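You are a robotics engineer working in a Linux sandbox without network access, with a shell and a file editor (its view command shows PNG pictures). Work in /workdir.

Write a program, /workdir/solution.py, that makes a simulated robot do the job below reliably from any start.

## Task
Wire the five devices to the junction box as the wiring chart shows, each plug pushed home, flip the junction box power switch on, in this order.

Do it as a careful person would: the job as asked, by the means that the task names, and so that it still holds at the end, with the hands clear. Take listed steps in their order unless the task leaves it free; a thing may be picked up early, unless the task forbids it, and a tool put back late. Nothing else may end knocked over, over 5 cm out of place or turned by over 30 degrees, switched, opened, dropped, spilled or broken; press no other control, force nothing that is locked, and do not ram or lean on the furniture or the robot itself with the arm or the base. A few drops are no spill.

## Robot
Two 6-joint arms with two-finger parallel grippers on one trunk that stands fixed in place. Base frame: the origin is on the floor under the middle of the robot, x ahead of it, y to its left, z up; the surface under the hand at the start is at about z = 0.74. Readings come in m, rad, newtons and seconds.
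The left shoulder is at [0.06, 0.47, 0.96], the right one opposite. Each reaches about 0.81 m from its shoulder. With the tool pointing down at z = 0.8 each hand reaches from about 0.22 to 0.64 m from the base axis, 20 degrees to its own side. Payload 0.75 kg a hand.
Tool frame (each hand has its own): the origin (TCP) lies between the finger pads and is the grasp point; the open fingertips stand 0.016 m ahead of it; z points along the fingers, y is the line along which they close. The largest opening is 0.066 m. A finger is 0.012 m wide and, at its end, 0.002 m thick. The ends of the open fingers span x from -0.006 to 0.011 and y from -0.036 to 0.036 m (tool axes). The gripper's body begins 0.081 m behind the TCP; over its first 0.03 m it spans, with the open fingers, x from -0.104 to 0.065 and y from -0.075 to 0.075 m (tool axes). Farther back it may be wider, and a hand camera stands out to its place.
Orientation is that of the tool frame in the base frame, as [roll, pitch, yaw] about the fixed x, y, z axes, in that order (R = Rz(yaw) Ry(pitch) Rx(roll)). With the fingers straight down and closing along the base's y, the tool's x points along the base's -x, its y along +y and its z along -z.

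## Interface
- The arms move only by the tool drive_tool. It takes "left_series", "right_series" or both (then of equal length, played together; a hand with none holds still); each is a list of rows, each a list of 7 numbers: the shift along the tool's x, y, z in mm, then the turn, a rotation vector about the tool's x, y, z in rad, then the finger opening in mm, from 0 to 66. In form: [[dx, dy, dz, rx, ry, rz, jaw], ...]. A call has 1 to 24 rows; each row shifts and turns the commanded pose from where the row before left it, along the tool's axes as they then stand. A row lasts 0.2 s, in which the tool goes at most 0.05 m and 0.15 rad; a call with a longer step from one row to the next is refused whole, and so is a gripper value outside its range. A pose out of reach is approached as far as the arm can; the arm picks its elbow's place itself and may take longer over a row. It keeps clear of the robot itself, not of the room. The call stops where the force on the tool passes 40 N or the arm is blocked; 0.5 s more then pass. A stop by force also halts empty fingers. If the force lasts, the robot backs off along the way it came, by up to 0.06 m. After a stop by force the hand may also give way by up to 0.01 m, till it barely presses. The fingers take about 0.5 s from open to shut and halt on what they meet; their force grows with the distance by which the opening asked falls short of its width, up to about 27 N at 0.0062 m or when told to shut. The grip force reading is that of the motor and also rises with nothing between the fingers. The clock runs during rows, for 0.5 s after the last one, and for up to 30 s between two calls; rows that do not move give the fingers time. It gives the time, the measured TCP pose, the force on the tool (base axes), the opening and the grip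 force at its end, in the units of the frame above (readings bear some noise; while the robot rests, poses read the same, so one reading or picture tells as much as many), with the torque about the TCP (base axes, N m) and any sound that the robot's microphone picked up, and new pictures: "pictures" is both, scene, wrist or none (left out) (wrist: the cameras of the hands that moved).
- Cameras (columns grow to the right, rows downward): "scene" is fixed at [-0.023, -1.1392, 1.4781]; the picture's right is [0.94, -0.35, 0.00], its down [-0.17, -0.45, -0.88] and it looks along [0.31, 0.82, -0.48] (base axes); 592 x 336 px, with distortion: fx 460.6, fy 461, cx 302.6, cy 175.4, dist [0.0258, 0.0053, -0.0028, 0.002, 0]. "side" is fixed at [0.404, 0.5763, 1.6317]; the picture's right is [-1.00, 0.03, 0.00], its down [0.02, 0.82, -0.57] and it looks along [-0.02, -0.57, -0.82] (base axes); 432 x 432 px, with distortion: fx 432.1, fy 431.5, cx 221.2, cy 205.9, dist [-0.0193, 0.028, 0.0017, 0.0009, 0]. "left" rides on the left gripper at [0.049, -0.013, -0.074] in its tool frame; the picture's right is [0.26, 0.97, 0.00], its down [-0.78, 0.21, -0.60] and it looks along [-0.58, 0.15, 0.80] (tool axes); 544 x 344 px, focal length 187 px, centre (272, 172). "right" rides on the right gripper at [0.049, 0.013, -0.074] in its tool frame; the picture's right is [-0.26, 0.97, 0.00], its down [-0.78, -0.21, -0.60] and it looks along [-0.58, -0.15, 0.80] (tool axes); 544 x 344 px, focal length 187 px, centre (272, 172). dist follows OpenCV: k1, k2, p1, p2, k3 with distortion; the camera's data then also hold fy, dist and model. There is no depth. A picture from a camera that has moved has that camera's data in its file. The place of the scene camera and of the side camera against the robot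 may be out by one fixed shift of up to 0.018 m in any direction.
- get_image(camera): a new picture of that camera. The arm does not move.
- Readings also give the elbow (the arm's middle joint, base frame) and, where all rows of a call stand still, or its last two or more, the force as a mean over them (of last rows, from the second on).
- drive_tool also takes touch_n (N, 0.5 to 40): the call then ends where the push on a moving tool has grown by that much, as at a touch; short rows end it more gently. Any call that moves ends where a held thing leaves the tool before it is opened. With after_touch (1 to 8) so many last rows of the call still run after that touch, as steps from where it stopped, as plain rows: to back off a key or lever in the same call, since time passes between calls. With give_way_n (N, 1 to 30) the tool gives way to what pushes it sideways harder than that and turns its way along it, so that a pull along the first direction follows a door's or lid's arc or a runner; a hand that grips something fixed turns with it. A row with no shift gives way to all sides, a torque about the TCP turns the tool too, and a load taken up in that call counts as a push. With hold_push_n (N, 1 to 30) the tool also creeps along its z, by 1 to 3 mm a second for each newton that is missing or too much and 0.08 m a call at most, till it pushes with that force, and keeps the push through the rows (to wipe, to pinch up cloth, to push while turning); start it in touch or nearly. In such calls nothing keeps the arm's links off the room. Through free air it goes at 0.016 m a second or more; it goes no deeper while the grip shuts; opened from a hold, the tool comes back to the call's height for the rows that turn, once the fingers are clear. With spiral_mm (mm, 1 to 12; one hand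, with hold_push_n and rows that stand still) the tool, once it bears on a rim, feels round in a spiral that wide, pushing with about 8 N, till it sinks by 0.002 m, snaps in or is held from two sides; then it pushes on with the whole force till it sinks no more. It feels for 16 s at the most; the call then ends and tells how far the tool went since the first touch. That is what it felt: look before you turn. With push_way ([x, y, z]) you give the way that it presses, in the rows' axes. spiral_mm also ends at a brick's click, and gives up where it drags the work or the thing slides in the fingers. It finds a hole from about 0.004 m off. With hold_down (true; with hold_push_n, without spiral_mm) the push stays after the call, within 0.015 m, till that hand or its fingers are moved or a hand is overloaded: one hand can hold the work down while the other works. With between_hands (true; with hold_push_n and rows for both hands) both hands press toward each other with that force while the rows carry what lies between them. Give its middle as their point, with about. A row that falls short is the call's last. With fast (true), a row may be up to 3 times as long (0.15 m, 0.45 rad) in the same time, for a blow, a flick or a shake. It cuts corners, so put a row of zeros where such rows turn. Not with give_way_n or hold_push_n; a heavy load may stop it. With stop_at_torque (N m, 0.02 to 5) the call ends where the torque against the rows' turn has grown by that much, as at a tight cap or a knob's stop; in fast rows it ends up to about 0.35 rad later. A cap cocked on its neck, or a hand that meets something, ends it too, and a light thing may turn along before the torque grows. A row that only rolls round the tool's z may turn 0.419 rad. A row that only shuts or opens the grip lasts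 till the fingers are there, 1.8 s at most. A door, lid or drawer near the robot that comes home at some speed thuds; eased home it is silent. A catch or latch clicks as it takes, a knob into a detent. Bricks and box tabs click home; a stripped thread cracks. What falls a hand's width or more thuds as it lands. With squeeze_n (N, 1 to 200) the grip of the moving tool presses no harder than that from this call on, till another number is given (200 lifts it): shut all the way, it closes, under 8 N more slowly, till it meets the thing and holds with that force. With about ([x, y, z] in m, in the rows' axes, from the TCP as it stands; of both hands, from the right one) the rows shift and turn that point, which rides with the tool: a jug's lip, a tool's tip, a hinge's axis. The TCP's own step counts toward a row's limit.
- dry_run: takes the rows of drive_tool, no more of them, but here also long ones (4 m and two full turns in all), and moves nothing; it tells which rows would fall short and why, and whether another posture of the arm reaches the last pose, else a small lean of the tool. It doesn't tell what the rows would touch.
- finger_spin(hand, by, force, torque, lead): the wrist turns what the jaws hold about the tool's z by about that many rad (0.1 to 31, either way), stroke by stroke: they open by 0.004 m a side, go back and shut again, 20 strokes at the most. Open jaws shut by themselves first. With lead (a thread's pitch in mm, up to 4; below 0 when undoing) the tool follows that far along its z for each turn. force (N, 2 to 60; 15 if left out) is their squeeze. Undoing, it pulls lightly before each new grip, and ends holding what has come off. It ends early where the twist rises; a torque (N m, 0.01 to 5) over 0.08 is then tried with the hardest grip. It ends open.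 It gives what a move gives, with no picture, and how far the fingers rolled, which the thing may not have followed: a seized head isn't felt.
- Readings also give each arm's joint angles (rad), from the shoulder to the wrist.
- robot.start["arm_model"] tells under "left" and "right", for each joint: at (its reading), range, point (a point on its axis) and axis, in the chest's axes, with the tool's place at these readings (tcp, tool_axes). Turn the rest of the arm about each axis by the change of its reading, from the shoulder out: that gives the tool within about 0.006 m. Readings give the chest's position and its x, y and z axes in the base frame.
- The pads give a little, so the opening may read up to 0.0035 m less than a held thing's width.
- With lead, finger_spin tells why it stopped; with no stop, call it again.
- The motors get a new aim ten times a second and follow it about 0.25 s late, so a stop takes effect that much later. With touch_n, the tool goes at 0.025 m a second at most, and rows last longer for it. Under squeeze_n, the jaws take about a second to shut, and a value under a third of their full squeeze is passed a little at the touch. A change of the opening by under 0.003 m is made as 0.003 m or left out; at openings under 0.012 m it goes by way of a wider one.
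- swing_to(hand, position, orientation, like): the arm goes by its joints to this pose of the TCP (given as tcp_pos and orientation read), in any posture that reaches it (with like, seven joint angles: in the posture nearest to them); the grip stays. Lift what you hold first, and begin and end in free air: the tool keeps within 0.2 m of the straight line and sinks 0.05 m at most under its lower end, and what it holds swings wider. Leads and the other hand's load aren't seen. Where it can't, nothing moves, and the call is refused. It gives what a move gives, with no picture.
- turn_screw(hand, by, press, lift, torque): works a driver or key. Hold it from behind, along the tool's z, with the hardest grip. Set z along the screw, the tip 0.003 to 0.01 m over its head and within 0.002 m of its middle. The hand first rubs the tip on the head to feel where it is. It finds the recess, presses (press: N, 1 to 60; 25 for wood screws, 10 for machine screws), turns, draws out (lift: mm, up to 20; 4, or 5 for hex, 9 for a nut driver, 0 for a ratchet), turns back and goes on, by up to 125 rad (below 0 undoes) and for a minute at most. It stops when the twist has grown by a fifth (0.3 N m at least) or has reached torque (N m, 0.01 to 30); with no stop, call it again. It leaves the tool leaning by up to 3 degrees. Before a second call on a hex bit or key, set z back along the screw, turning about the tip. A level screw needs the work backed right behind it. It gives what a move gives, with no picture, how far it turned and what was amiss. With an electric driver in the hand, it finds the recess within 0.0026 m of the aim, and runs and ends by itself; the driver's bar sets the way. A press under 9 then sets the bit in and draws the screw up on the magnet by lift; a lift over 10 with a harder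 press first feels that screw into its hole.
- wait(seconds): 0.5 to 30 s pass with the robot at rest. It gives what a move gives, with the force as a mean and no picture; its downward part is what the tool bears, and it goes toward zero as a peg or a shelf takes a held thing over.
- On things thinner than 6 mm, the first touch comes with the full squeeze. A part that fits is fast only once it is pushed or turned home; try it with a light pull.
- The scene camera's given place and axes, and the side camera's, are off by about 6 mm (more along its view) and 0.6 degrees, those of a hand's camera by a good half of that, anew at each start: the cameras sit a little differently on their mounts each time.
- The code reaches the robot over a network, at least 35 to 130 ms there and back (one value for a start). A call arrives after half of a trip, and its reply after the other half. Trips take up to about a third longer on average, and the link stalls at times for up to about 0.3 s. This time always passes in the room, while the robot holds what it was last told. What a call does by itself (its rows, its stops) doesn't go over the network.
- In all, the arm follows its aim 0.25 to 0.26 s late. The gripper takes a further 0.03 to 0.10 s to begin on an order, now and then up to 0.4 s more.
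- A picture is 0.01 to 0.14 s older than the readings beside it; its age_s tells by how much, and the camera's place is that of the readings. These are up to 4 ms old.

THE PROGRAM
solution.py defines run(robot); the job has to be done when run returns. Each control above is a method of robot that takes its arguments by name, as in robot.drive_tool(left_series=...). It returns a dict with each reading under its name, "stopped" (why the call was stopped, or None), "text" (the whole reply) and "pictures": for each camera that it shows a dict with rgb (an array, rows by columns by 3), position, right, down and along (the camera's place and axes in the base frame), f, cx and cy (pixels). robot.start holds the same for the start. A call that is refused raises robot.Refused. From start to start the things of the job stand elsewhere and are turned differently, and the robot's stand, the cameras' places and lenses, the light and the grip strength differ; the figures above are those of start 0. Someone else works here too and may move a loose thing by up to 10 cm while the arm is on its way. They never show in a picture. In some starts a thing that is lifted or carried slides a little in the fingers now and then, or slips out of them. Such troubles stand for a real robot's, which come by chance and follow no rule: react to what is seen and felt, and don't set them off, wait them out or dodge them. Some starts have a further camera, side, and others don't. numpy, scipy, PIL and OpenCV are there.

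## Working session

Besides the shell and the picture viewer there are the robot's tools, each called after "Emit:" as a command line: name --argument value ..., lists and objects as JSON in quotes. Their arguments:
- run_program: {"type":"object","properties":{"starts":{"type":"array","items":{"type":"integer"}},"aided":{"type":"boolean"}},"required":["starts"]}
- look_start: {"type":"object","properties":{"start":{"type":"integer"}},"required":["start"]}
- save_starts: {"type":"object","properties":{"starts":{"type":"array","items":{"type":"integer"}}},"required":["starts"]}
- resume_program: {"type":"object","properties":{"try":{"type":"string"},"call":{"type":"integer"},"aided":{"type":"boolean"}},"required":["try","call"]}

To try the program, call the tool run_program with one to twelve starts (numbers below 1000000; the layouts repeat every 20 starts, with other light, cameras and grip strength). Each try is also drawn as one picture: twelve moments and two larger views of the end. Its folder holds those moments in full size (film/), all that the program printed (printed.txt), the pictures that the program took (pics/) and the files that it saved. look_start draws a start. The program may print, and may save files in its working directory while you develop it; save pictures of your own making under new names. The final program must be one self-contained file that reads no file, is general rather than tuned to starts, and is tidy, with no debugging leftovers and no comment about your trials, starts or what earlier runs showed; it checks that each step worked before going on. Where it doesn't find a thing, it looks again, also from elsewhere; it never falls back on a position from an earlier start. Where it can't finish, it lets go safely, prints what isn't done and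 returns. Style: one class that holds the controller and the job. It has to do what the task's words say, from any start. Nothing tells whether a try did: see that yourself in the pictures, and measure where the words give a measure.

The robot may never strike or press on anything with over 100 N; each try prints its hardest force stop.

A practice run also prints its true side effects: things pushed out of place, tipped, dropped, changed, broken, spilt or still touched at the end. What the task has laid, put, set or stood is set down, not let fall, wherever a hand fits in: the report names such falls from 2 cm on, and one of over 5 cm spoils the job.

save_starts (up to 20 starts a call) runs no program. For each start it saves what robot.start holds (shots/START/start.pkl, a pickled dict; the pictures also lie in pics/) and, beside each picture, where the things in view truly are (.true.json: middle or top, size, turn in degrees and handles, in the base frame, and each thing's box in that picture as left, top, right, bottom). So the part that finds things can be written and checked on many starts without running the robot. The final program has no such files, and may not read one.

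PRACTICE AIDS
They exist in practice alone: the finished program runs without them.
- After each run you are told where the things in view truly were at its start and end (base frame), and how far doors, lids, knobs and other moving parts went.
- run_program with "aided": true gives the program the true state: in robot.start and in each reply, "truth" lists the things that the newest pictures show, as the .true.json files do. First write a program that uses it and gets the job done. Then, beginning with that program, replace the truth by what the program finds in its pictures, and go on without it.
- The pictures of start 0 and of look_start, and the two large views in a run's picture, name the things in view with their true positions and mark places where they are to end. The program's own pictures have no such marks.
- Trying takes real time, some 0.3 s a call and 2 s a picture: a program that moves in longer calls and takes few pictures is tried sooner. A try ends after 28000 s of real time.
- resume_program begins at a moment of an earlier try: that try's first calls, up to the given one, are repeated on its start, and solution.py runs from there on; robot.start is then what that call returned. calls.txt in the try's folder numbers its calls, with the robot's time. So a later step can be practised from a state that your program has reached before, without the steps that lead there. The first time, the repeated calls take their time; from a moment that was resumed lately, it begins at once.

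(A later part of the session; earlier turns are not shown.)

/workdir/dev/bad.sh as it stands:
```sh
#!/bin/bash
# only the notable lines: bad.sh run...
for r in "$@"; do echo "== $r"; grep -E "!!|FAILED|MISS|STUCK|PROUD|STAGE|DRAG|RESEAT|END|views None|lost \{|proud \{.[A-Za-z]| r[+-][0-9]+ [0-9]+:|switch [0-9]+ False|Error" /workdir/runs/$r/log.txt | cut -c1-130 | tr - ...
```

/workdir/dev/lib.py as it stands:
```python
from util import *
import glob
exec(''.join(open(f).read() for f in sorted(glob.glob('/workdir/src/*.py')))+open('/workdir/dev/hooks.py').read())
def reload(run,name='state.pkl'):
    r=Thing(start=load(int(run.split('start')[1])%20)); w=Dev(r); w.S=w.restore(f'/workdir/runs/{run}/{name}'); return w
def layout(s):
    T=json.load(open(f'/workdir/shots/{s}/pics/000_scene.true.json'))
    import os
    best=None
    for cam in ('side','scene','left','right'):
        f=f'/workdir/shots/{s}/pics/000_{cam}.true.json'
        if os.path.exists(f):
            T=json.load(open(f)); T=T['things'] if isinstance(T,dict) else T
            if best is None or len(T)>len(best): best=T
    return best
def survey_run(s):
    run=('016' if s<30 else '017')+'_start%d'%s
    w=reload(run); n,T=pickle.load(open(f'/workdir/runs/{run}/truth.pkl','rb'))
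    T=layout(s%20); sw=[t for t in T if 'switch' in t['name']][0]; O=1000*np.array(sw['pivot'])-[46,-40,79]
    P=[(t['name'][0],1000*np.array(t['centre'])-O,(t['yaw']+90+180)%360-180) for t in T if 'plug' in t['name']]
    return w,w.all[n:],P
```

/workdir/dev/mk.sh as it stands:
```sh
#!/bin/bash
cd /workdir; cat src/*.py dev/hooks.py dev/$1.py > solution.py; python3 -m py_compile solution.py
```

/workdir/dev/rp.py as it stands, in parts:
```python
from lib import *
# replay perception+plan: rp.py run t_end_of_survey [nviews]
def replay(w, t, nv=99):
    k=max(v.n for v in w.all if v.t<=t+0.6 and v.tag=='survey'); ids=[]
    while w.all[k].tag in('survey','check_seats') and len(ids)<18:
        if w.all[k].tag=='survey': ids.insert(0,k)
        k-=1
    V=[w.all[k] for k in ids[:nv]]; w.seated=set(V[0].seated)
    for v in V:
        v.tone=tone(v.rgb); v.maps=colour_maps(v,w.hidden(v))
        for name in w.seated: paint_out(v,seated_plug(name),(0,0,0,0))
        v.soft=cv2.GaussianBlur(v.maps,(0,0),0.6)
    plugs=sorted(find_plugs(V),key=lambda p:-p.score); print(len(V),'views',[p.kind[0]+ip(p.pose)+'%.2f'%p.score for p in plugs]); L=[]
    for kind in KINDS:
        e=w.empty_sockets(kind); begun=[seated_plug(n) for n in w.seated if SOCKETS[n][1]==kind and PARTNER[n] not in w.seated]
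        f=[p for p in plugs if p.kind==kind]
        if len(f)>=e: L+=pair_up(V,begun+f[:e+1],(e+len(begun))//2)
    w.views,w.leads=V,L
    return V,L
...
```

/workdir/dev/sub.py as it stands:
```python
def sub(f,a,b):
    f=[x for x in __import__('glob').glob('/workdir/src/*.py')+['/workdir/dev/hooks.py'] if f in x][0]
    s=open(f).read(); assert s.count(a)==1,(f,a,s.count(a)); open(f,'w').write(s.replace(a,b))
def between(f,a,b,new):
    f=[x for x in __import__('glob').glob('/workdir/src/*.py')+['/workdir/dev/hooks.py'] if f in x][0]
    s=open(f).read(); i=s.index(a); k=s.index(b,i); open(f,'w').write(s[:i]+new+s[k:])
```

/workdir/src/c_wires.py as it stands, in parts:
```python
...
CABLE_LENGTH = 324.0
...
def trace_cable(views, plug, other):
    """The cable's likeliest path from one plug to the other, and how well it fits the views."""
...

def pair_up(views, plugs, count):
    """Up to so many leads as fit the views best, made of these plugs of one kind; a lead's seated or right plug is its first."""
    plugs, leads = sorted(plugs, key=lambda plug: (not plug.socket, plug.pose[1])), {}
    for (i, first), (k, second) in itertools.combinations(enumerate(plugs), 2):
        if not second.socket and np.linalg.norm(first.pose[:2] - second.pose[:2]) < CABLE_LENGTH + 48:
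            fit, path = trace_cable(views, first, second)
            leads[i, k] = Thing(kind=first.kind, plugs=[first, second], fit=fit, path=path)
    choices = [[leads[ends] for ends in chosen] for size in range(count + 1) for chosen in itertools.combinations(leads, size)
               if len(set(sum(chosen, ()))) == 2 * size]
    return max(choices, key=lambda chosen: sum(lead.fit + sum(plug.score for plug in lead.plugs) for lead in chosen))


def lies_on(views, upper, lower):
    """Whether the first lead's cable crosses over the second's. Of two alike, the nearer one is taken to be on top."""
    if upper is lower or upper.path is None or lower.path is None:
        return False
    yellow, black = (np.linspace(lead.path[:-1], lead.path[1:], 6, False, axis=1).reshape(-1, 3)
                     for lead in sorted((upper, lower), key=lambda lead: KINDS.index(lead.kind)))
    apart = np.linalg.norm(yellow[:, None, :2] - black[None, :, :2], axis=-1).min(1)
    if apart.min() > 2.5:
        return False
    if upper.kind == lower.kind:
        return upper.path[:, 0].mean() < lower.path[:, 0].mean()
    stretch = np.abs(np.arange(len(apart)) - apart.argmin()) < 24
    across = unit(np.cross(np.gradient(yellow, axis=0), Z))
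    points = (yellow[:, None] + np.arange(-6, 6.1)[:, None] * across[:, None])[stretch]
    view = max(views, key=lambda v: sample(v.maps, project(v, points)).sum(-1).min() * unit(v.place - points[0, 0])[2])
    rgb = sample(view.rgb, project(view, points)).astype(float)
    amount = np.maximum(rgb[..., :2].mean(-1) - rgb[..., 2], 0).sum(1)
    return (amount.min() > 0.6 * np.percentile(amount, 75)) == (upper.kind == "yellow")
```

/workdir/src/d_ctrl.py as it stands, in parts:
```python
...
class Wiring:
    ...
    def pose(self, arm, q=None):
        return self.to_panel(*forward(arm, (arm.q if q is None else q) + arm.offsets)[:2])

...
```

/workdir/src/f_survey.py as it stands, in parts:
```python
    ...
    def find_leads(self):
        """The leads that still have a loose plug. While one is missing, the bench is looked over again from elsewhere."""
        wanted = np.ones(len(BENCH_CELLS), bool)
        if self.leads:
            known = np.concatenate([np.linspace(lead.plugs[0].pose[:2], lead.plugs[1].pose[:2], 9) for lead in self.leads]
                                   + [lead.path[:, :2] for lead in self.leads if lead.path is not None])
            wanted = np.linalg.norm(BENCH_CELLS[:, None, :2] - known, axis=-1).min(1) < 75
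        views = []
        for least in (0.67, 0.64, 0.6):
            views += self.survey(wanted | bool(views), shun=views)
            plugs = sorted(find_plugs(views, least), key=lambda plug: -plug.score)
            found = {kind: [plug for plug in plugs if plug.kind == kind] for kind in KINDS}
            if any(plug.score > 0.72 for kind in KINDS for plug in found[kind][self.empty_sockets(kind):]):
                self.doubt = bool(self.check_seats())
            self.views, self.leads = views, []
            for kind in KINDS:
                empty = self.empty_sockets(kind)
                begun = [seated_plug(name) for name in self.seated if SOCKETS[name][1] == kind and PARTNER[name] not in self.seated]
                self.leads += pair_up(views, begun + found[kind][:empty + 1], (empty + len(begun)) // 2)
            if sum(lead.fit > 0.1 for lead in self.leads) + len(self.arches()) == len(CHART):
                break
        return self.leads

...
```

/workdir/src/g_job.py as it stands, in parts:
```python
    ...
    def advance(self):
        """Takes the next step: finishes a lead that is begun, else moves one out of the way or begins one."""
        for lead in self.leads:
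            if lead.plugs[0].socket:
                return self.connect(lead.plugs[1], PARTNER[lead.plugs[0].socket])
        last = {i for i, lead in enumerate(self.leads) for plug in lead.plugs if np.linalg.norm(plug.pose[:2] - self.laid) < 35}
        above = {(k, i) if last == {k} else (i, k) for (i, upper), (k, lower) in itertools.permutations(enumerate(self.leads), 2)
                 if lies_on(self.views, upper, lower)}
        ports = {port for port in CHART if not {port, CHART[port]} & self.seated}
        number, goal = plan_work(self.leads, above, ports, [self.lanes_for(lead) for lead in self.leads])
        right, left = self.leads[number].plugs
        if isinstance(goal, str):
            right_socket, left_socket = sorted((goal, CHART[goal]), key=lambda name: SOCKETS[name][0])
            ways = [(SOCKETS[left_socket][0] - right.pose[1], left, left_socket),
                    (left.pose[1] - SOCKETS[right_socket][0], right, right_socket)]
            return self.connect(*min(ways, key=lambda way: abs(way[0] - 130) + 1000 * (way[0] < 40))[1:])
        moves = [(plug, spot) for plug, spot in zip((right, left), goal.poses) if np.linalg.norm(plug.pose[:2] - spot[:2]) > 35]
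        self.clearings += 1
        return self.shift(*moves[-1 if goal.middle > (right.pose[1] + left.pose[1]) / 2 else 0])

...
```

```bash
cd /workdir/dev; python3 - <<'E'
from sub import *
between('c_wires','def pair_up','def lies_on','''def pair_up(views, plugs, free):
    """Joins plugs of one kind into the leads that fit the views best, at most so many of them wholly loose.

    A lead's seated or right plug is its first.
    """
    plugs, leads = sorted(plugs, key=lambda plug: (not plug.socket, plug.pose[1])), {}
    for (i, first), (k, second) in itertools.combinations(enumerate(plugs), 2):
        if not second.socket and np.linalg.norm(first.pose[:2] - second.pose[:2]) < CABLE_LENGTH + 48:
            fit, path = trace_cable(views, first, second)
            leads[i, k] = Thing(kind=first.kind, plugs=[first, second], fit=fit, path=path)
    choices = [[leads[ends] for ends in chosen] for size in range(4) for chosen in itertools.combinations(leads, size)
               if len(set(sum(chosen, ()))) == 2 * size and sum(not plugs[i].socket for i, _ in chosen) <= free]
    return max(choices, key=lambda chosen: sum(lead.fit + sum(plug.score for plug in lead.plugs) for lead in chosen))


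''')
sub('f_survey','(empty + len(begun)) // 2)','(empty - len(begun)) // 2)')
sub('g_job','''        for lead in self.leads:
            if lead.plugs[0].socket:''','''        for lead in self.leads:
            if lead.plugs[0].socket:''')
E
sed -i 's/if len(f)>=e: L+=pair_up(V,begun+f\[:e+1\],(e+len(begun))\/\/2)/L+=pair_up(V,begun+f[:e+1],(e-len(begun))\/\/2)/' rp.py; cd ..; dev/mk.sh e15; cd dev; python3 rp.py 031_start29 52,303 | cut -c1-300
```

```text
6 views ['y(-78,-69,7 h1 r0)0.89', 'b(-66,100,8 h-21 r0)0.86', 'y(-50,-182,7 h-9 r0)0.84', 'b(-108,-7,8 h-21 r0)0.83', 'y(-68,-297,7 h-10 r0)0.83', 'b(-121,-101,8 h-3 r0)0.82', 'b(-127,-218,8 h-3 r0)0.82', 'y(-84,262,7 h-27 r0)0.81', 'y(-81,46,7 h1 r0)0.79', 'y(-31,365,7 h-27 r0)0.78']
['y (-68,-297,7 h-10 r0) (-50,-182,7 h-9 r0) 0.69', 'y (-78,-69,7 h1 r0) (-81,46,7 h1 r0) 0.73', 'y (-84,262,7 h-27 r0) (-31,365,7 h-27 r0) 0.65', 'b (-127,-218,8 h-3 r0) (-121,-101,8 h-3 r0) 0.63', 'b (-108,-7,8 h-21 r0) (-66,100,8 h-21 r0) 0.65']
above {(1, 4), (3, 0)} plan 3 -440.0 [-480, -440, -400, -360, -320, -280, -240, -200, -160, -120, -80, -40, 0]
5 views ['b(-106,-8,8 h-31 r0)0.91', 'b(-103,-388,8 h-1 r0)0.86', 'y(-84,261,7 h-26 r0)0.86', 'y(-157,-67,7 h-2 r0)0.85', 'y(-30,364,7 h-27 r0)0.83', 'b(-102,-492,8 h-2 r0)0.83', 'y(-159,-180,7 h-7 r0)0.79', 'y(-26,-283,7 h76 r0)0.78', 'y(-44,-316,7 h7 r0)0.67']
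['y (-44,-316,7 h7 r0) (-26,-283,7 h76 r0) 0.77', 'y (-159,-180,7 h-7 r0) (-157,-67,7 h-2 r0) 0.81', 'y (-84,261,7 h-26 r0) (-30,364,7 h-27 r0) 0.68', 'b gripper valve (-106,-8,8 h-31 r0) 0.72', 'b (-102,-492,8 h-2 r0) (-103,-388,8 h-1 r0) 0.74']
```

Emit:
run_program --starts '[41,42,43,46,47,48]' --aided true

```text
start 41: the program ran to its end; ended at 648 s after 521 calls; force stops 0; side effects: none; picture: runs/032_start41/film.png
truly, at the start (base frame, m): yellow lead middle [0.331, 0.373, 0.743]; yellow plug middle [0.38, 0.475, 0.747], turned -57.0 degrees; yellow plug middle [0.444, 0.378, 0.747], turned -57.0 degrees; black lead middle [0.306, -0.133, 0.743]; black plug middle [0.391, -0.059, 0.748], turned -80.0 degrees; black plug middle [0.412, -0.173, 0.748], turned -80.0 degrees; yellow lead middle [0.237, -0.226, 0.744]; yellow plug middle [0.319, -0.147, 0.747], turned -76.0 degrees; yellow plug middle [0.344, -0.261, 0.747], turned -77.0 degrees; black lead middle [0.252, 0.249, 0.743]; black plug middle [0.361, 0.277, 0.748], turned -106.0 degrees; black plug middle [0.329, 0.166, 0.748], turned -106.0 degrees; yellow lead middle [0.304, 0.041, 0.743]; yellow plug middle [0.388, 0.116, 0.747], turned -79.0 degrees; yellow plug middle [0.41, 0.002, 0.747], turned -79.0 degrees; junction box power switch middle [0.516, 0.01, 0.819], turned to -7.0 degrees (shut -7.0, open 7.0)
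truly, at the end (base frame, m): yellow lead middle [0.365, 0.17, 0.772]; yellow plug middle [0.456, 0.255, 0.786], turned -90.0 degrees; yellow plug middle [0.456, 0.086, 0.786], turned -90.0 degrees; black lead middle [0.377, -0.103, 0.771]; black plug middle [0.456, 0.014, 0.786], turned -90.0 degrees; black plug middle [0.455, -0.22, 0.786], turned -91.0 degrees; yellow lead middle [0.37, -0.052, 0.775]; yellow plug middle [0.456, 0.05, 0.786], turned -90.0 degrees; yellow plug middle [0.456, -0.155, 0.786], turned -90.0 degrees; black lead middle [0.371, 0.082, 0.772]; black plug middle [0.456, 0.188, 0.786], turned -90.0 degrees; black plug middle [0.456, -0.022, 0.786], turned -90.0 degrees; yellow lead middle [0.371, 0.018, 0.77]; yellow plug middle [0.456, 0.122, 0.786], turned -89.0 degrees; yellow plug middle [0.455, -0.088, 0.786], turned -91.0 degrees; junction box power switch middle [0.516, 0.01, 0.819], turned to 7.0 degrees (shut -7.0, open 7.0)
truly, parts that move: junction box power switch turns from -7 (shut) to 7 (open) degrees: -7 at the start, -7 to 7 on the way, 7 at the end
All five devices are wired and the power is on.

start 42: the program ran to its end; ended at 732 s after 576 calls; force stops 0; side effects: none; picture: runs/032_start42/film.png
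truly, at the start (base frame, m): yellow lead middle [0.323, 0.299, 0.743]; yellow plug middle [0.423, 0.351, 0.747], turned -93.0 degrees; yellow plug middle [0.416, 0.235, 0.747], turned -93.0 degrees; black lead middle [0.265, -0.144, 0.743]; black plug middle [0.343, -0.062, 0.748], turned -75.0 degrees; black plug middle [0.374, -0.174, 0.748], turned -74.0 degrees; yellow lead middle [0.288, -0.277, 0.743]; yellow plug middle [0.381, -0.214, 0.747], turned -87.0 degrees; yellow plug middle [0.387, -0.33, 0.747], turned -87.0 degrees; black lead middle [0.291, 0.169, 0.744]; black plug middle [0.351, 0.265, 0.748], turned -62.0 degrees; black plug middle [0.404, 0.162, 0.748], turned -63.0 degrees; yellow lead middle [0.301, 0.007, 0.743]; yellow plug middle [0.359, 0.104, 0.747], turned -62.0 degrees; yellow plug middle [0.413, 0.002, 0.747], turned -62.0 degrees; junction box power switch middle [0.516, 0.01, 0.819], turned to -7.0 degrees (shut -7.0, open 7.0)
truly, at the end (base frame, m): yellow lead middle [0.365, 0.17, 0.772]; yellow plug middle [0.456, 0.255, 0.786], turned -90.0 degrees; yellow plug middle [0.456, 0.086, 0.786], turned -90.0 degrees; black lead middle [0.376, -0.104, 0.772]; black plug middle [0.455, 0.013, 0.787], turned -87.0 degrees; black plug middle [0.455, -0.22, 0.786], turned -90.0 degrees; yellow lead middle [0.369, -0.052, 0.775]; yellow plug middle [0.456, 0.05, 0.786], turned -89.0 degrees; yellow plug middle [0.456, -0.155, 0.785], turned -90.0 degrees; black lead middle [0.371, 0.081, 0.772]; black plug middle [0.456, 0.188, 0.787], turned -88.0 degrees; black plug middle [0.456, -0.022, 0.786], turned -90.0 degrees; yellow lead middle [0.372, 0.017, 0.768]; yellow plug middle [0.456, 0.122, 0.786], turned -89.0 degrees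; yellow plug middle [0.456, -0.088, 0.786], turned -90.0 degrees; junction box power switch middle [0.516, 0.01, 0.819], turned to 7.0 degrees (shut -7.0, open 7.0)
truly, parts that move: junction box power switch turns from -7 (shut) to 7 (open) degrees: -7 at the start, -7 to 7 on the way, 7 at the end
All five devices are wired and the power is on.

start 43: the program ran to its end; ended at 881 s after 651 calls; force stops 0; side effects: none; picture: runs/032_start43/film.png
truly, at the start (base frame, m): yellow lead middle [0.25, 0.336, 0.743]; yellow plug middle [0.329, 0.417, 0.747], turned -75.0 degrees; yellow plug middle [0.358, 0.304, 0.747], turned -75.0 degrees; black lead middle [0.305, -0.106, 0.743]; black plug middle [0.41, -0.065, 0.748], turned -100.0 degrees; black plug middle [0.39, -0.18, 0.748], turned -100.0 degrees; yellow lead middle [0.298, -0.251, 0.743]; yellow plug middle [0.411, -0.245, 0.747], turned -118.0 degrees; yellow plug middle [0.356, -0.347, 0.747], turned -118.0 degrees; black lead middle [0.254, 0.134, 0.745]; black plug middle [0.362, 0.177, 0.748], turned -97.0 degrees; black plug middle [0.339, 0.067, 0.749], turned -95.0 degrees; yellow lead middle [0.306, 0.106, 0.743]; yellow plug middle [0.418, 0.121, 0.747], turned -113.0 degrees; yellow plug middle [0.373, 0.014, 0.747], turned -113.0 degrees; junction box power switch middle [0.516, 0.01, 0.819], turned to -7.0 degrees (shut -7.0, open 7.0)
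truly, at the end (base frame, m): yellow lead middle [0.365, 0.17, 0.771]; yellow plug middle [0.456, 0.255, 0.786], turned -90.0 degrees; yellow plug middle [0.456, 0.086, 0.786], turned -90.0 degrees; black lead middle [0.377, -0.104, 0.769]; black plug middle [0.455, 0.013, 0.787], turned -87.0 degrees; black plug middle [0.455, -0.22, 0.786], turned -91.0 degrees; yellow lead middle [0.37, -0.053, 0.775]; yellow plug middle [0.456, 0.05, 0.786], turned -90.0 degrees; yellow plug middle [0.456, -0.155, 0.786], turned -89.0 degrees; black lead middle [0.37, 0.083, 0.772]; black plug middle [0.456, 0.188, 0.786], turned -90.0 degrees; black plug middle [0.454, -0.022, 0.786], turned -91.0 degrees; yellow lead middle [0.371, 0.017, 0.769]; yellow plug middle [0.456, 0.121, 0.785], turned -89.0 degrees; yellow plug middle [0.456, -0.088, 0.785], turned -90.0 degrees; junction box power switch middle [0.516, 0.01, 0.819], turned to 7.0 degrees (shut -7.0, open 7.0)
truly, parts that move: junction box power switch turns from -7 (shut) to 7 (open) degrees: -7 at the start, -7 to 7 on the way, 7 at the end
All five devices are wired and the power is on.

start 46: the program ran to its end; ended at 878 s after 664 calls; force stops 0; side effects: none; picture: runs/032_start46/film.png
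truly, at the start (base frame, m): yellow lead middle [0.334, 0.517, 0.743]; yellow plug middle [0.447, 0.511, 0.747], turned -124.0 degrees; yellow plug middle [0.382, 0.415, 0.747], turned -124.0 degrees; black lead middle [0.287, 0.04, 0.745]; black plug middle [0.381, 0.103, 0.748], turned -86.0 degrees; black plug middle [0.386, -0.012, 0.748], turned -87.0 degrees; yellow lead middle [0.269, -0.154, 0.743]; yellow plug middle [0.368, -0.099, 0.747], turned -92.0 degrees; yellow plug middle [0.364, -0.215, 0.747], turned -92.0 degrees; black lead middle [0.283, 0.284, 0.743]; black plug middle [0.384, 0.335, 0.748], turned -94.0 degrees; black plug middle [0.376, 0.219, 0.748], turned -94.0 degrees; yellow lead middle [0.286, 0.118, 0.743]; yellow plug middle [0.38, 0.181, 0.747], turned -87.0 degrees; yellow plug middle [0.385, 0.065, 0.747], turned -87.0 degrees; junction box power switch middle [0.516, 0.06, 0.819], turned to -7.0 degrees (shut -7.0, open 7.0)
truly, at the end (base frame, m): yellow lead middle [0.365, 0.221, 0.769]; yellow plug middle [0.456, 0.305, 0.786], turned -90.0 degrees; yellow plug middle [0.456, 0.136, 0.785], turned -90.0 degrees; black lead middle [0.377, -0.055, 0.771]; black plug middle [0.456, 0.064, 0.786], turned -89.0 degrees; black plug middle [0.454, -0.171, 0.785], turned -89.0 degrees; yellow lead middle [0.37, -0.003, 0.773]; yellow plug middle [0.456, 0.1, 0.786], turned -89.0 degrees; yellow plug middle [0.456, -0.105, 0.786], turned -89.0 degrees; black lead middle [0.372, 0.131, 0.769]; black plug middle [0.456, 0.238, 0.786], turned -90.0 degrees; black plug middle [0.456, 0.028, 0.786], turned -91.0 degrees; yellow lead middle [0.373, 0.067, 0.766]; yellow plug middle [0.456, 0.172, 0.786], turned -90.0 degrees;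 yellow plug middle [0.456, -0.038, 0.785], turned -90.0 degrees; junction box power switch middle [0.516, 0.06, 0.819], turned to 7.0 degrees (shut -7.0, open 7.0)
truly, parts that move: junction box power switch turns from -7 (shut) to 7 (open) degrees: -7 at the start, -7 to 7 on the way, 7 at the end
All five devices are wired and the power is on.

start 47: the program ran to its end; ended at 715 s after 574 calls; force stops 0; side effects: none; picture: runs/032_start47/film.png
truly, at the start (base frame, m): yellow lead middle [0.404, 0.443, 0.743]; yellow plug middle [0.464, 0.539, 0.747], turned -63.0 degrees; yellow plug middle [0.517, 0.436, 0.747], turned -63.0 degrees; black lead middle [0.279, 0.107, 0.745]; black plug middle [0.401, 0.093, 0.748], turned -121.0 degrees; black plug middle [0.307, 0.001, 0.748], turned -131.0 degrees; yellow lead middle [0.327, -0.242, 0.743]; yellow plug middle [0.409, -0.165, 0.747], turned -78.0 degrees; yellow plug middle [0.433, -0.278, 0.747], turned -78.0 degrees; black lead middle [0.246, 0.272, 0.743]; black plug middle [0.35, 0.308, 0.748], turned -100.0 degrees; black plug middle [0.334, 0.211, 0.748], turned -93.0 degrees; yellow lead middle [0.29, 0.105, 0.743]; yellow plug middle [0.378, 0.141, 0.747], turned -107.0 degrees; yellow plug middle [0.392, 0.039, 0.747], turned -98.0 degrees; junction box power switch middle [0.516, 0.06, 0.819], turned to -7.0 degrees (shut -7.0, open 7.0)
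truly, at the end (base frame, m): yellow lead middle [0.365, 0.22, 0.772]; yellow plug middle [0.456, 0.305, 0.786], turned -89.0 degrees; yellow plug middle [0.456, 0.136, 0.786], turned -90.0 degrees; black lead middle [0.377, -0.053, 0.773]; black plug middle [0.456, 0.064, 0.786], turned -89.0 degrees; black plug middle [0.456, -0.17, 0.786], turned -90.0 degrees; yellow lead middle [0.37, -0.002, 0.775]; yellow plug middle [0.456, 0.1, 0.786], turned -91.0 degrees; yellow plug middle [0.456, -0.105, 0.786], turned -90.0 degrees; black lead middle [0.371, 0.131, 0.772]; black plug middle [0.456, 0.238, 0.786], turned -89.0 degrees; black plug middle [0.456, 0.028, 0.786], turned -90.0 degrees; yellow lead middle [0.372, 0.066, 0.768]; yellow plug middle [0.456, 0.172, 0.786], turned -89.0 degrees; yellow plug middle [0.456, -0.038, 0.785], turned -90.0 degrees; junction box power switch middle [0.516, 0.06, 0.819], turned to 7.0 degrees (shut -7.0, open 7.0)
truly, parts that move: junction box power switch turns from -7 (shut) to 7 (open) degrees: -7 at the start, -7 to 7 on the way, 7 at the end
All five devices are wired and the power is on.

start 48: the program ran to its end; ended at 909 s after 670 calls; force stops 0; side effects: none; picture: runs/032_start48/film.png
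truly, at the start (base frame, m): yellow lead middle [0.364, 0.491, 0.743]; yellow plug middle [0.476, 0.503, 0.747], turned -115.0 degrees; yellow plug middle [0.428, 0.397, 0.747], turned -115.0 degrees; black lead middle [0.334, 0.009, 0.743]; black plug middle [0.422, 0.079, 0.748], turned -82.0 degrees; black plug middle [0.438, -0.036, 0.748], turned -82.0 degrees; yellow lead middle [0.254, -0.122, 0.74]; yellow plug middle [0.349, -0.061, 0.747], turned -89.0 degrees; yellow plug middle [0.352, -0.177, 0.747], turned -89.0 degrees; black lead middle [0.339, 0.222, 0.743]; black plug middle [0.409, 0.31, 0.748], turned -69.0 degrees; black plug middle [0.45, 0.201, 0.748], turned -69.0 degrees; yellow lead middle [0.363, 0.079, 0.744]; yellow plug middle [0.463, 0.132, 0.747], turned -93.0 degrees; yellow plug middle [0.457, 0.016, 0.747], turned -93.0 degrees; junction box power switch middle [0.566, 0.06, 0.819], turned to -7.0 degrees (shut -7.0, open 7.0)
truly, at the end (base frame, m): yellow lead middle [0.414, 0.22, 0.773]; yellow plug middle [0.506, 0.305, 0.786], turned -90.0 degrees; yellow plug middle [0.506, 0.136, 0.786], turned -91.0 degrees; black lead middle [0.427, -0.053, 0.771]; black plug middle [0.506, 0.064, 0.786], turned -89.0 degrees; black plug middle [0.506, -0.17, 0.786], turned -91.0 degrees; yellow lead middle [0.42, -0.004, 0.771]; yellow plug middle [0.506, 0.1, 0.786], turned -90.0 degrees; yellow plug middle [0.506, -0.105, 0.786], turned -91.0 degrees; black lead middle [0.421, 0.132, 0.774]; black plug middle [0.506, 0.238, 0.787], turned -90.0 degrees; black plug middle [0.506, 0.028, 0.786], turned -90.0 degrees; yellow lead middle [0.421, 0.067, 0.769]; yellow plug middle [0.505, 0.172, 0.785], turned -90.0 degrees; yellow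 plug middle [0.505, -0.038, 0.786], turned -91.0 degrees; junction box power switch middle [0.566, 0.06, 0.819], turned to 7.0 degrees (shut -7.0, open 7.0)
truly, parts that move: junction box power switch turns from -7 (shut) to 7 (open) degrees: -7 at the start, -7 to 7 on the way, 7 at the end
All five devices are wired and the power is on.
```

```bash
cd /workdir; dev/bad.sh $(ls runs | grep ^032_)
```

```text
== 032_start41
 204 #151 push n4 t0.2 4:1.5 8:2.7 13:3.4 18:3.9 22:4.6 26:5.4 r-4 26:7.9/1 r+8 26:6.8/-1 r-12 26:8.9/2 r+16 26:7.5/-2 r-8 
 204 #152 STUCK (-15,-270,47 h0 r-3) in hand [-2.3 0.7 10.8] gap 15.0
 489 #388 !! shove stopped in row 3 (right hand): the arm was blocked; the commanded pose is now the measured one snap
 648 #521 END [] real 804 []
== 032_start42
 581 #455 !! shove stopped in row 3 (right hand): the arm was blocked; the commanded pose is now the measured one 
 584 #457 !! shove stopped in row 3 (right hand): the arm was blocked; the commanded pose is now the measured one 
 587 #459 !! shove stopped in row 3 (right hand): the arm was blocked; the commanded pose is now the measured one 
 590 #461 !! shove stopped in row 3 (right hand): the arm was blocked; the commanded pose is now the measured one 
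 595 #464 push n6 t-1.4 4:-0.2 8:2.1 13:3.3 18:3.6 22:4.4 26:3.9 r-4 26:4.8/4 r+8 26:3.0 r-12 26:5.2/7 r+16 26:2.2 r-8 
 595 #465 STUCK (-18,-1,49 h0 r-9) in hand [-2.1 -0.6 16.2] gap 12.0
 609 #476 FAILED X3
 623 #487 seats 4 views; lost set() proud {'X3': np.float64(5.0)}
 623 #487 RESEAT X3 5.0
 653 #510 push n4 t0.9 4:2.2 8:3.0 13:4.2 18:5.5 22:5.9 26:8.5 r-4 26:9.7 r+8 26:10.1/-3 16:10.3/-2 SNAP
 732 #576 END [] real 923 []
== 032_start43
 437 #322 push n8 t0.5 4:1.9 8:2.4 13:4.3 18:4.7 22:5.9 26:6.6/1 r-4 26:7.4/3 r+8 26:9.2/-1 16:9.3/-1 SNAP
 495 #365 !! shove stopped in row 3 (left hand): the arm was blocked; the commanded pose is now the measured one 
 497 #366 push n4 t-0.2 4:1.7 8:2.9/-1 13:3.3/-1 18:4.3/-1 22:4.4 26:5.6 r-4 26:6.2/2 r+8 26:6.9/-2 r-12 26:8.8/2 r+8 
 497 #367 STUCK (-16,-72,46 h0 r0) in hand [-1.1 -0.6 10.8] gap 14.8
 511 #378 FAILED X5
 578 #429 PROUD (-16,-72,46 h0 r0)
 590 #440 STAGE (-98,308,7 h2 r0)
 665 #494 PROUD (-16,-72,46 h0 r0)
 716 #533 PROUD (-16,-72,46 h-1 r0)
 727 #542 STAGE (-59,-295,7 h-27 r0)
 797 #590 PROUD (-16,-72,46 h-1 r0)
 854 #631 PROUD (-16,-72,46 h-1 r0)
 880 #651 END [] real 1156 ['(-16,-72,46 h-1 r0)']
== 032_start46
 346 #259 STUCK (-16,-270,45 h1 r4) in hand [ 1.7 -0.3 8.6] gap 15.0
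 357 #269 PROUD (-16,-271,45 h3 r3)
 404 #307 PROUD (-16,-271,45 h2 r3)
 453 #345 PROUD (-16,-271,45 h2 r3)
 497 #382 PROUD (-16,-271,45 h2 r3)
 509 #391 STAGE (-159,-272,7 h-0 r0)
 543 #414 STAGE (-169,-179,7 h8 r0)
 596 #449 FAILED X3
 616 #461 FAILED X3
 670 #503 PROUD (-16,-271,45 h2 r3)
 720 #543 PROUD (-16,-271,45 h1 r3)
 731 #552 STAGE (-88,315,7 h-33 r0)
 766 #570 STAGE (-76,201,7 h-20 r0)
 818 #612 PROUD (-16,-271,45 h1 r3)
 855 #643 push n2 t0.1 4:0.8 8:2.1 13:3.2 18:4.5/1 22:5.1 26:6.9/1 r-4 26:8.0/2 r+8 26:8.6/-1 16:9.4/-2 SNAP
 859 #647 PROUD (-16,-271,45 h1 r3)
 878 #664 END [] real 1167 ['(-16,-271,45 h1 r3)']
== 032_start47
 315 #247 push n2 t0.9 4:1.8 8:2.8 13:3.5 18:3.9 22:4.6 26:6.1 r-4 26:9.4/2 16:9.6/1 SNAP
 477 #385 STAGE (-101,-312,7 h-3 r0)
 545 #433 !! shove stopped in row 3 (right hand): the arm was blocked; the commanded pose is now the measured one 
 548 #435 !! shove stopped in row 3 (right hand): the arm was blocked; the commanded pose is now the measured one 
 550 #437 !! shove stopped in row 3 (right hand): the arm was blocked; the commanded pose is now the measured one snap
 552 #438 push n4 t-0.6 4:0.9 8:2.8/-1 13:2.7 18:3.6/-1 22:4.1/-2 26:5.9/-1 r-4 26:6.7/2 r+8 26:8.2/1 16:8.7/2 SNAP
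 715 #574 END [] real 890 []
== 032_start48
 571 #413 STAGE (-151,-121,7 h39 r0)
 767 #560 push n8 t-0.6 4:1.0 8:2.6 13:3.6 18:3.8 22:4.6 26:6.7/1 r-4 26:10.2/2 16:10.6/1 SNAP
 777 #570 STAGE (-100,349,7 h4 r0)
 909 #670 END [] real 1144 []
```

```bash
cd /workdir; f(){ awk -v a=$2 -v b=$3 '$1>=a && $1<=b' runs/$1/log.txt | grep -v survey | cut -c1-${4:-200} | sed 's/ r0)/)/g; s/,[78] h/ h/g'| tr -s ' '; echo; }; f 032_start46 300 360 ; f 032_start43 455 530;  f 032_start42 545 655; f 032_start41 170 216; f 032_start46 575 620 100; grep -h " push " runs/032*/log.txt | grep -c "r-4"; grep -h " push " runs/032*/log.txt | wc -l
```

```text
 312 #232 CONNECT signal lamp (-156,-220 h-10)
 325 #239 take right 20 [-5.4 0. 9.6] tcp [-161.6 -216.8 17.8] gap 15.0 F [-2.4 -3.1 5.7]
 325 #240 taken (-154,-220 h-6) in hand [-4. -2.4 11.9] gap 15.0
 338 #250 before (-25,-273,44 h0 r3) in hand [-4.2 -0.5 12.8] gap 15.0
 346 #258 push n8 t-1.4 4:0.3 8:1.7 13:2.3 18:3.7/-1 22:5.5 26:12.0/-2 
 346 #259 STUCK (-16,-270,45 h1 r4) in hand [ 1.7 -0.3 8.6] gap 15.0
 354 #265 push 22:-14.1/2 16:-14.0/1 SNAP
 357 #269 PROUD (-16,-271,45 h3 r3)

 468 #344 take left 20 [-4.2 0. 9.4] tcp [-163.1 145. 17.6] gap 15.0 F [-0.4 -0.6 0.9]
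 468 #345 taken (-158,146 h3) in hand [-1.5 0.9 10.8] gap 15.0
 477 #351 before (-26,-72,46 h1) in hand [-1.7 -1. 10.5] gap 15.0
 495 #365 !! shove stopped in row 3 (left hand): the arm was blocked; the commanded pose is now the measured one 
 497 #366 push n4 t-0.2 4:1.7 8:2.9/-1 13:3.3/-1 18:4.3/-1 22:4.4 26:5.6 r-4 26:6.2/2 r+8 26:6.9/-2 r-12 26:8.8/2 r+8 
 497 #367 STUCK (-16,-72,46 h0) in hand [-1.1 -0.6 10.8] gap 14.8
 511 #378 FAILED X5
 526 #389 seats 4 views; lost set() proud {}

 547 #430 CONNECT X3 (-98,-311 h-3)
 559 #437 take right 20 [-5.7 0. 11.2] tcp [-105.1 -310.5 18.2] gap 12.0 F [-5.8 -4.5 10.8]
 559 #438 taken (-97,-311 h-3) in hand [-3.8 -0. 13.3] gap 12.0
 573 #447 before (-25,-1,45 h0) in hand [-3.2 -1. 14. ] gap 12.0
 581 #455 !! shove stopped in row 3 (right hand): the arm was blocked; the commanded pose is now the measured one 
 584 #457 !! shove stopped in row 3 (right hand): the arm was blocked; the commanded pose is now the measured one 
 587 #459 !! shove stopped in row 3 (right hand): the arm was blocked; the commanded pose is now the measured one 
 590 #461 !! shove stopped in row 3 (right hand): the arm was blocked; the commanded pose is now the measured one 
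 595 #464 push n6 t-1.4 4:-0.2 8:2.1 13:3.3 18:3.6 22:4.4 26:3.9 r-4 26:4.8/4 r+8 26:3.0 r-12 26:5.2/7 r+16 26:2.2 r-8 
 595 #465 STUCK (-18,-1,49 h0 r-9) in hand [-2.1 -0.6 16.2] gap 12.0
 609 #476 FAILED X3
 623 #487 seats 4 views; lost set() proud {'X3': np.float64(5.0)}
 623 #487 RESEAT X3 5.0
 637 #496 before (-27,0,47 h-1 r-4) in hand [-2.9 -0.5 12.1] gap 12.1
 653 #510 push n4 t0.9 4:2.2 8:3.0 13:4.2 18:5.5 22:5.9 26:8.5 r-4 26:9.7 r+8 26:10.1/-3 16:10.3/-2 SNAP

 173 #126 take right 20 [-5.4 0. 9.4] tcp [ -63.7 -225.1 17.5] gap 15.0 F [-2.5 -3.7 4.1]
 173 #127 taken (-57,-224 h10) in hand [-3.1 -0.1 11.3] gap 15.0
 181 #133 before (-27,-271,46 h0 r4) in hand [-2.5 0.7 11.4] gap 15.0
 204 #151 push n4 t0.2 4:1.5 8:2.7 13:3.4 18:3.9 22:4.6 26:5.4 r-4 26:7.9/1 r+8 26:6.8/-1 r-12 26:8.9/2 r+16 26:7.5/-2 r-8 
 204 #152 STUCK (-15,-270,47 h0 r-3) in hand [-2.3 0.7 10.8] gap 15.0
 210 #157 push 16:-15.0/1 SNAP

 590 #444 seats 3 views; lost set() proud {}
 590 #444 CONNECT X3 (-152,-239 h-22)
 596 #449 take left 34 None tcp [-163.7 -235.6 42. ] gap 21.0 F [-0.5 2.6 0.8]
 596 #449 FAILED X3
 607 #458 CONNECT X3 (-152,-239 h-22)
 616 #461 take left 34 None tcp [-160.7 -229.6 104.5] gap 0.0 F [-0.4 4.1 0.3]
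 616 #461 FAILED X3

9
63
```

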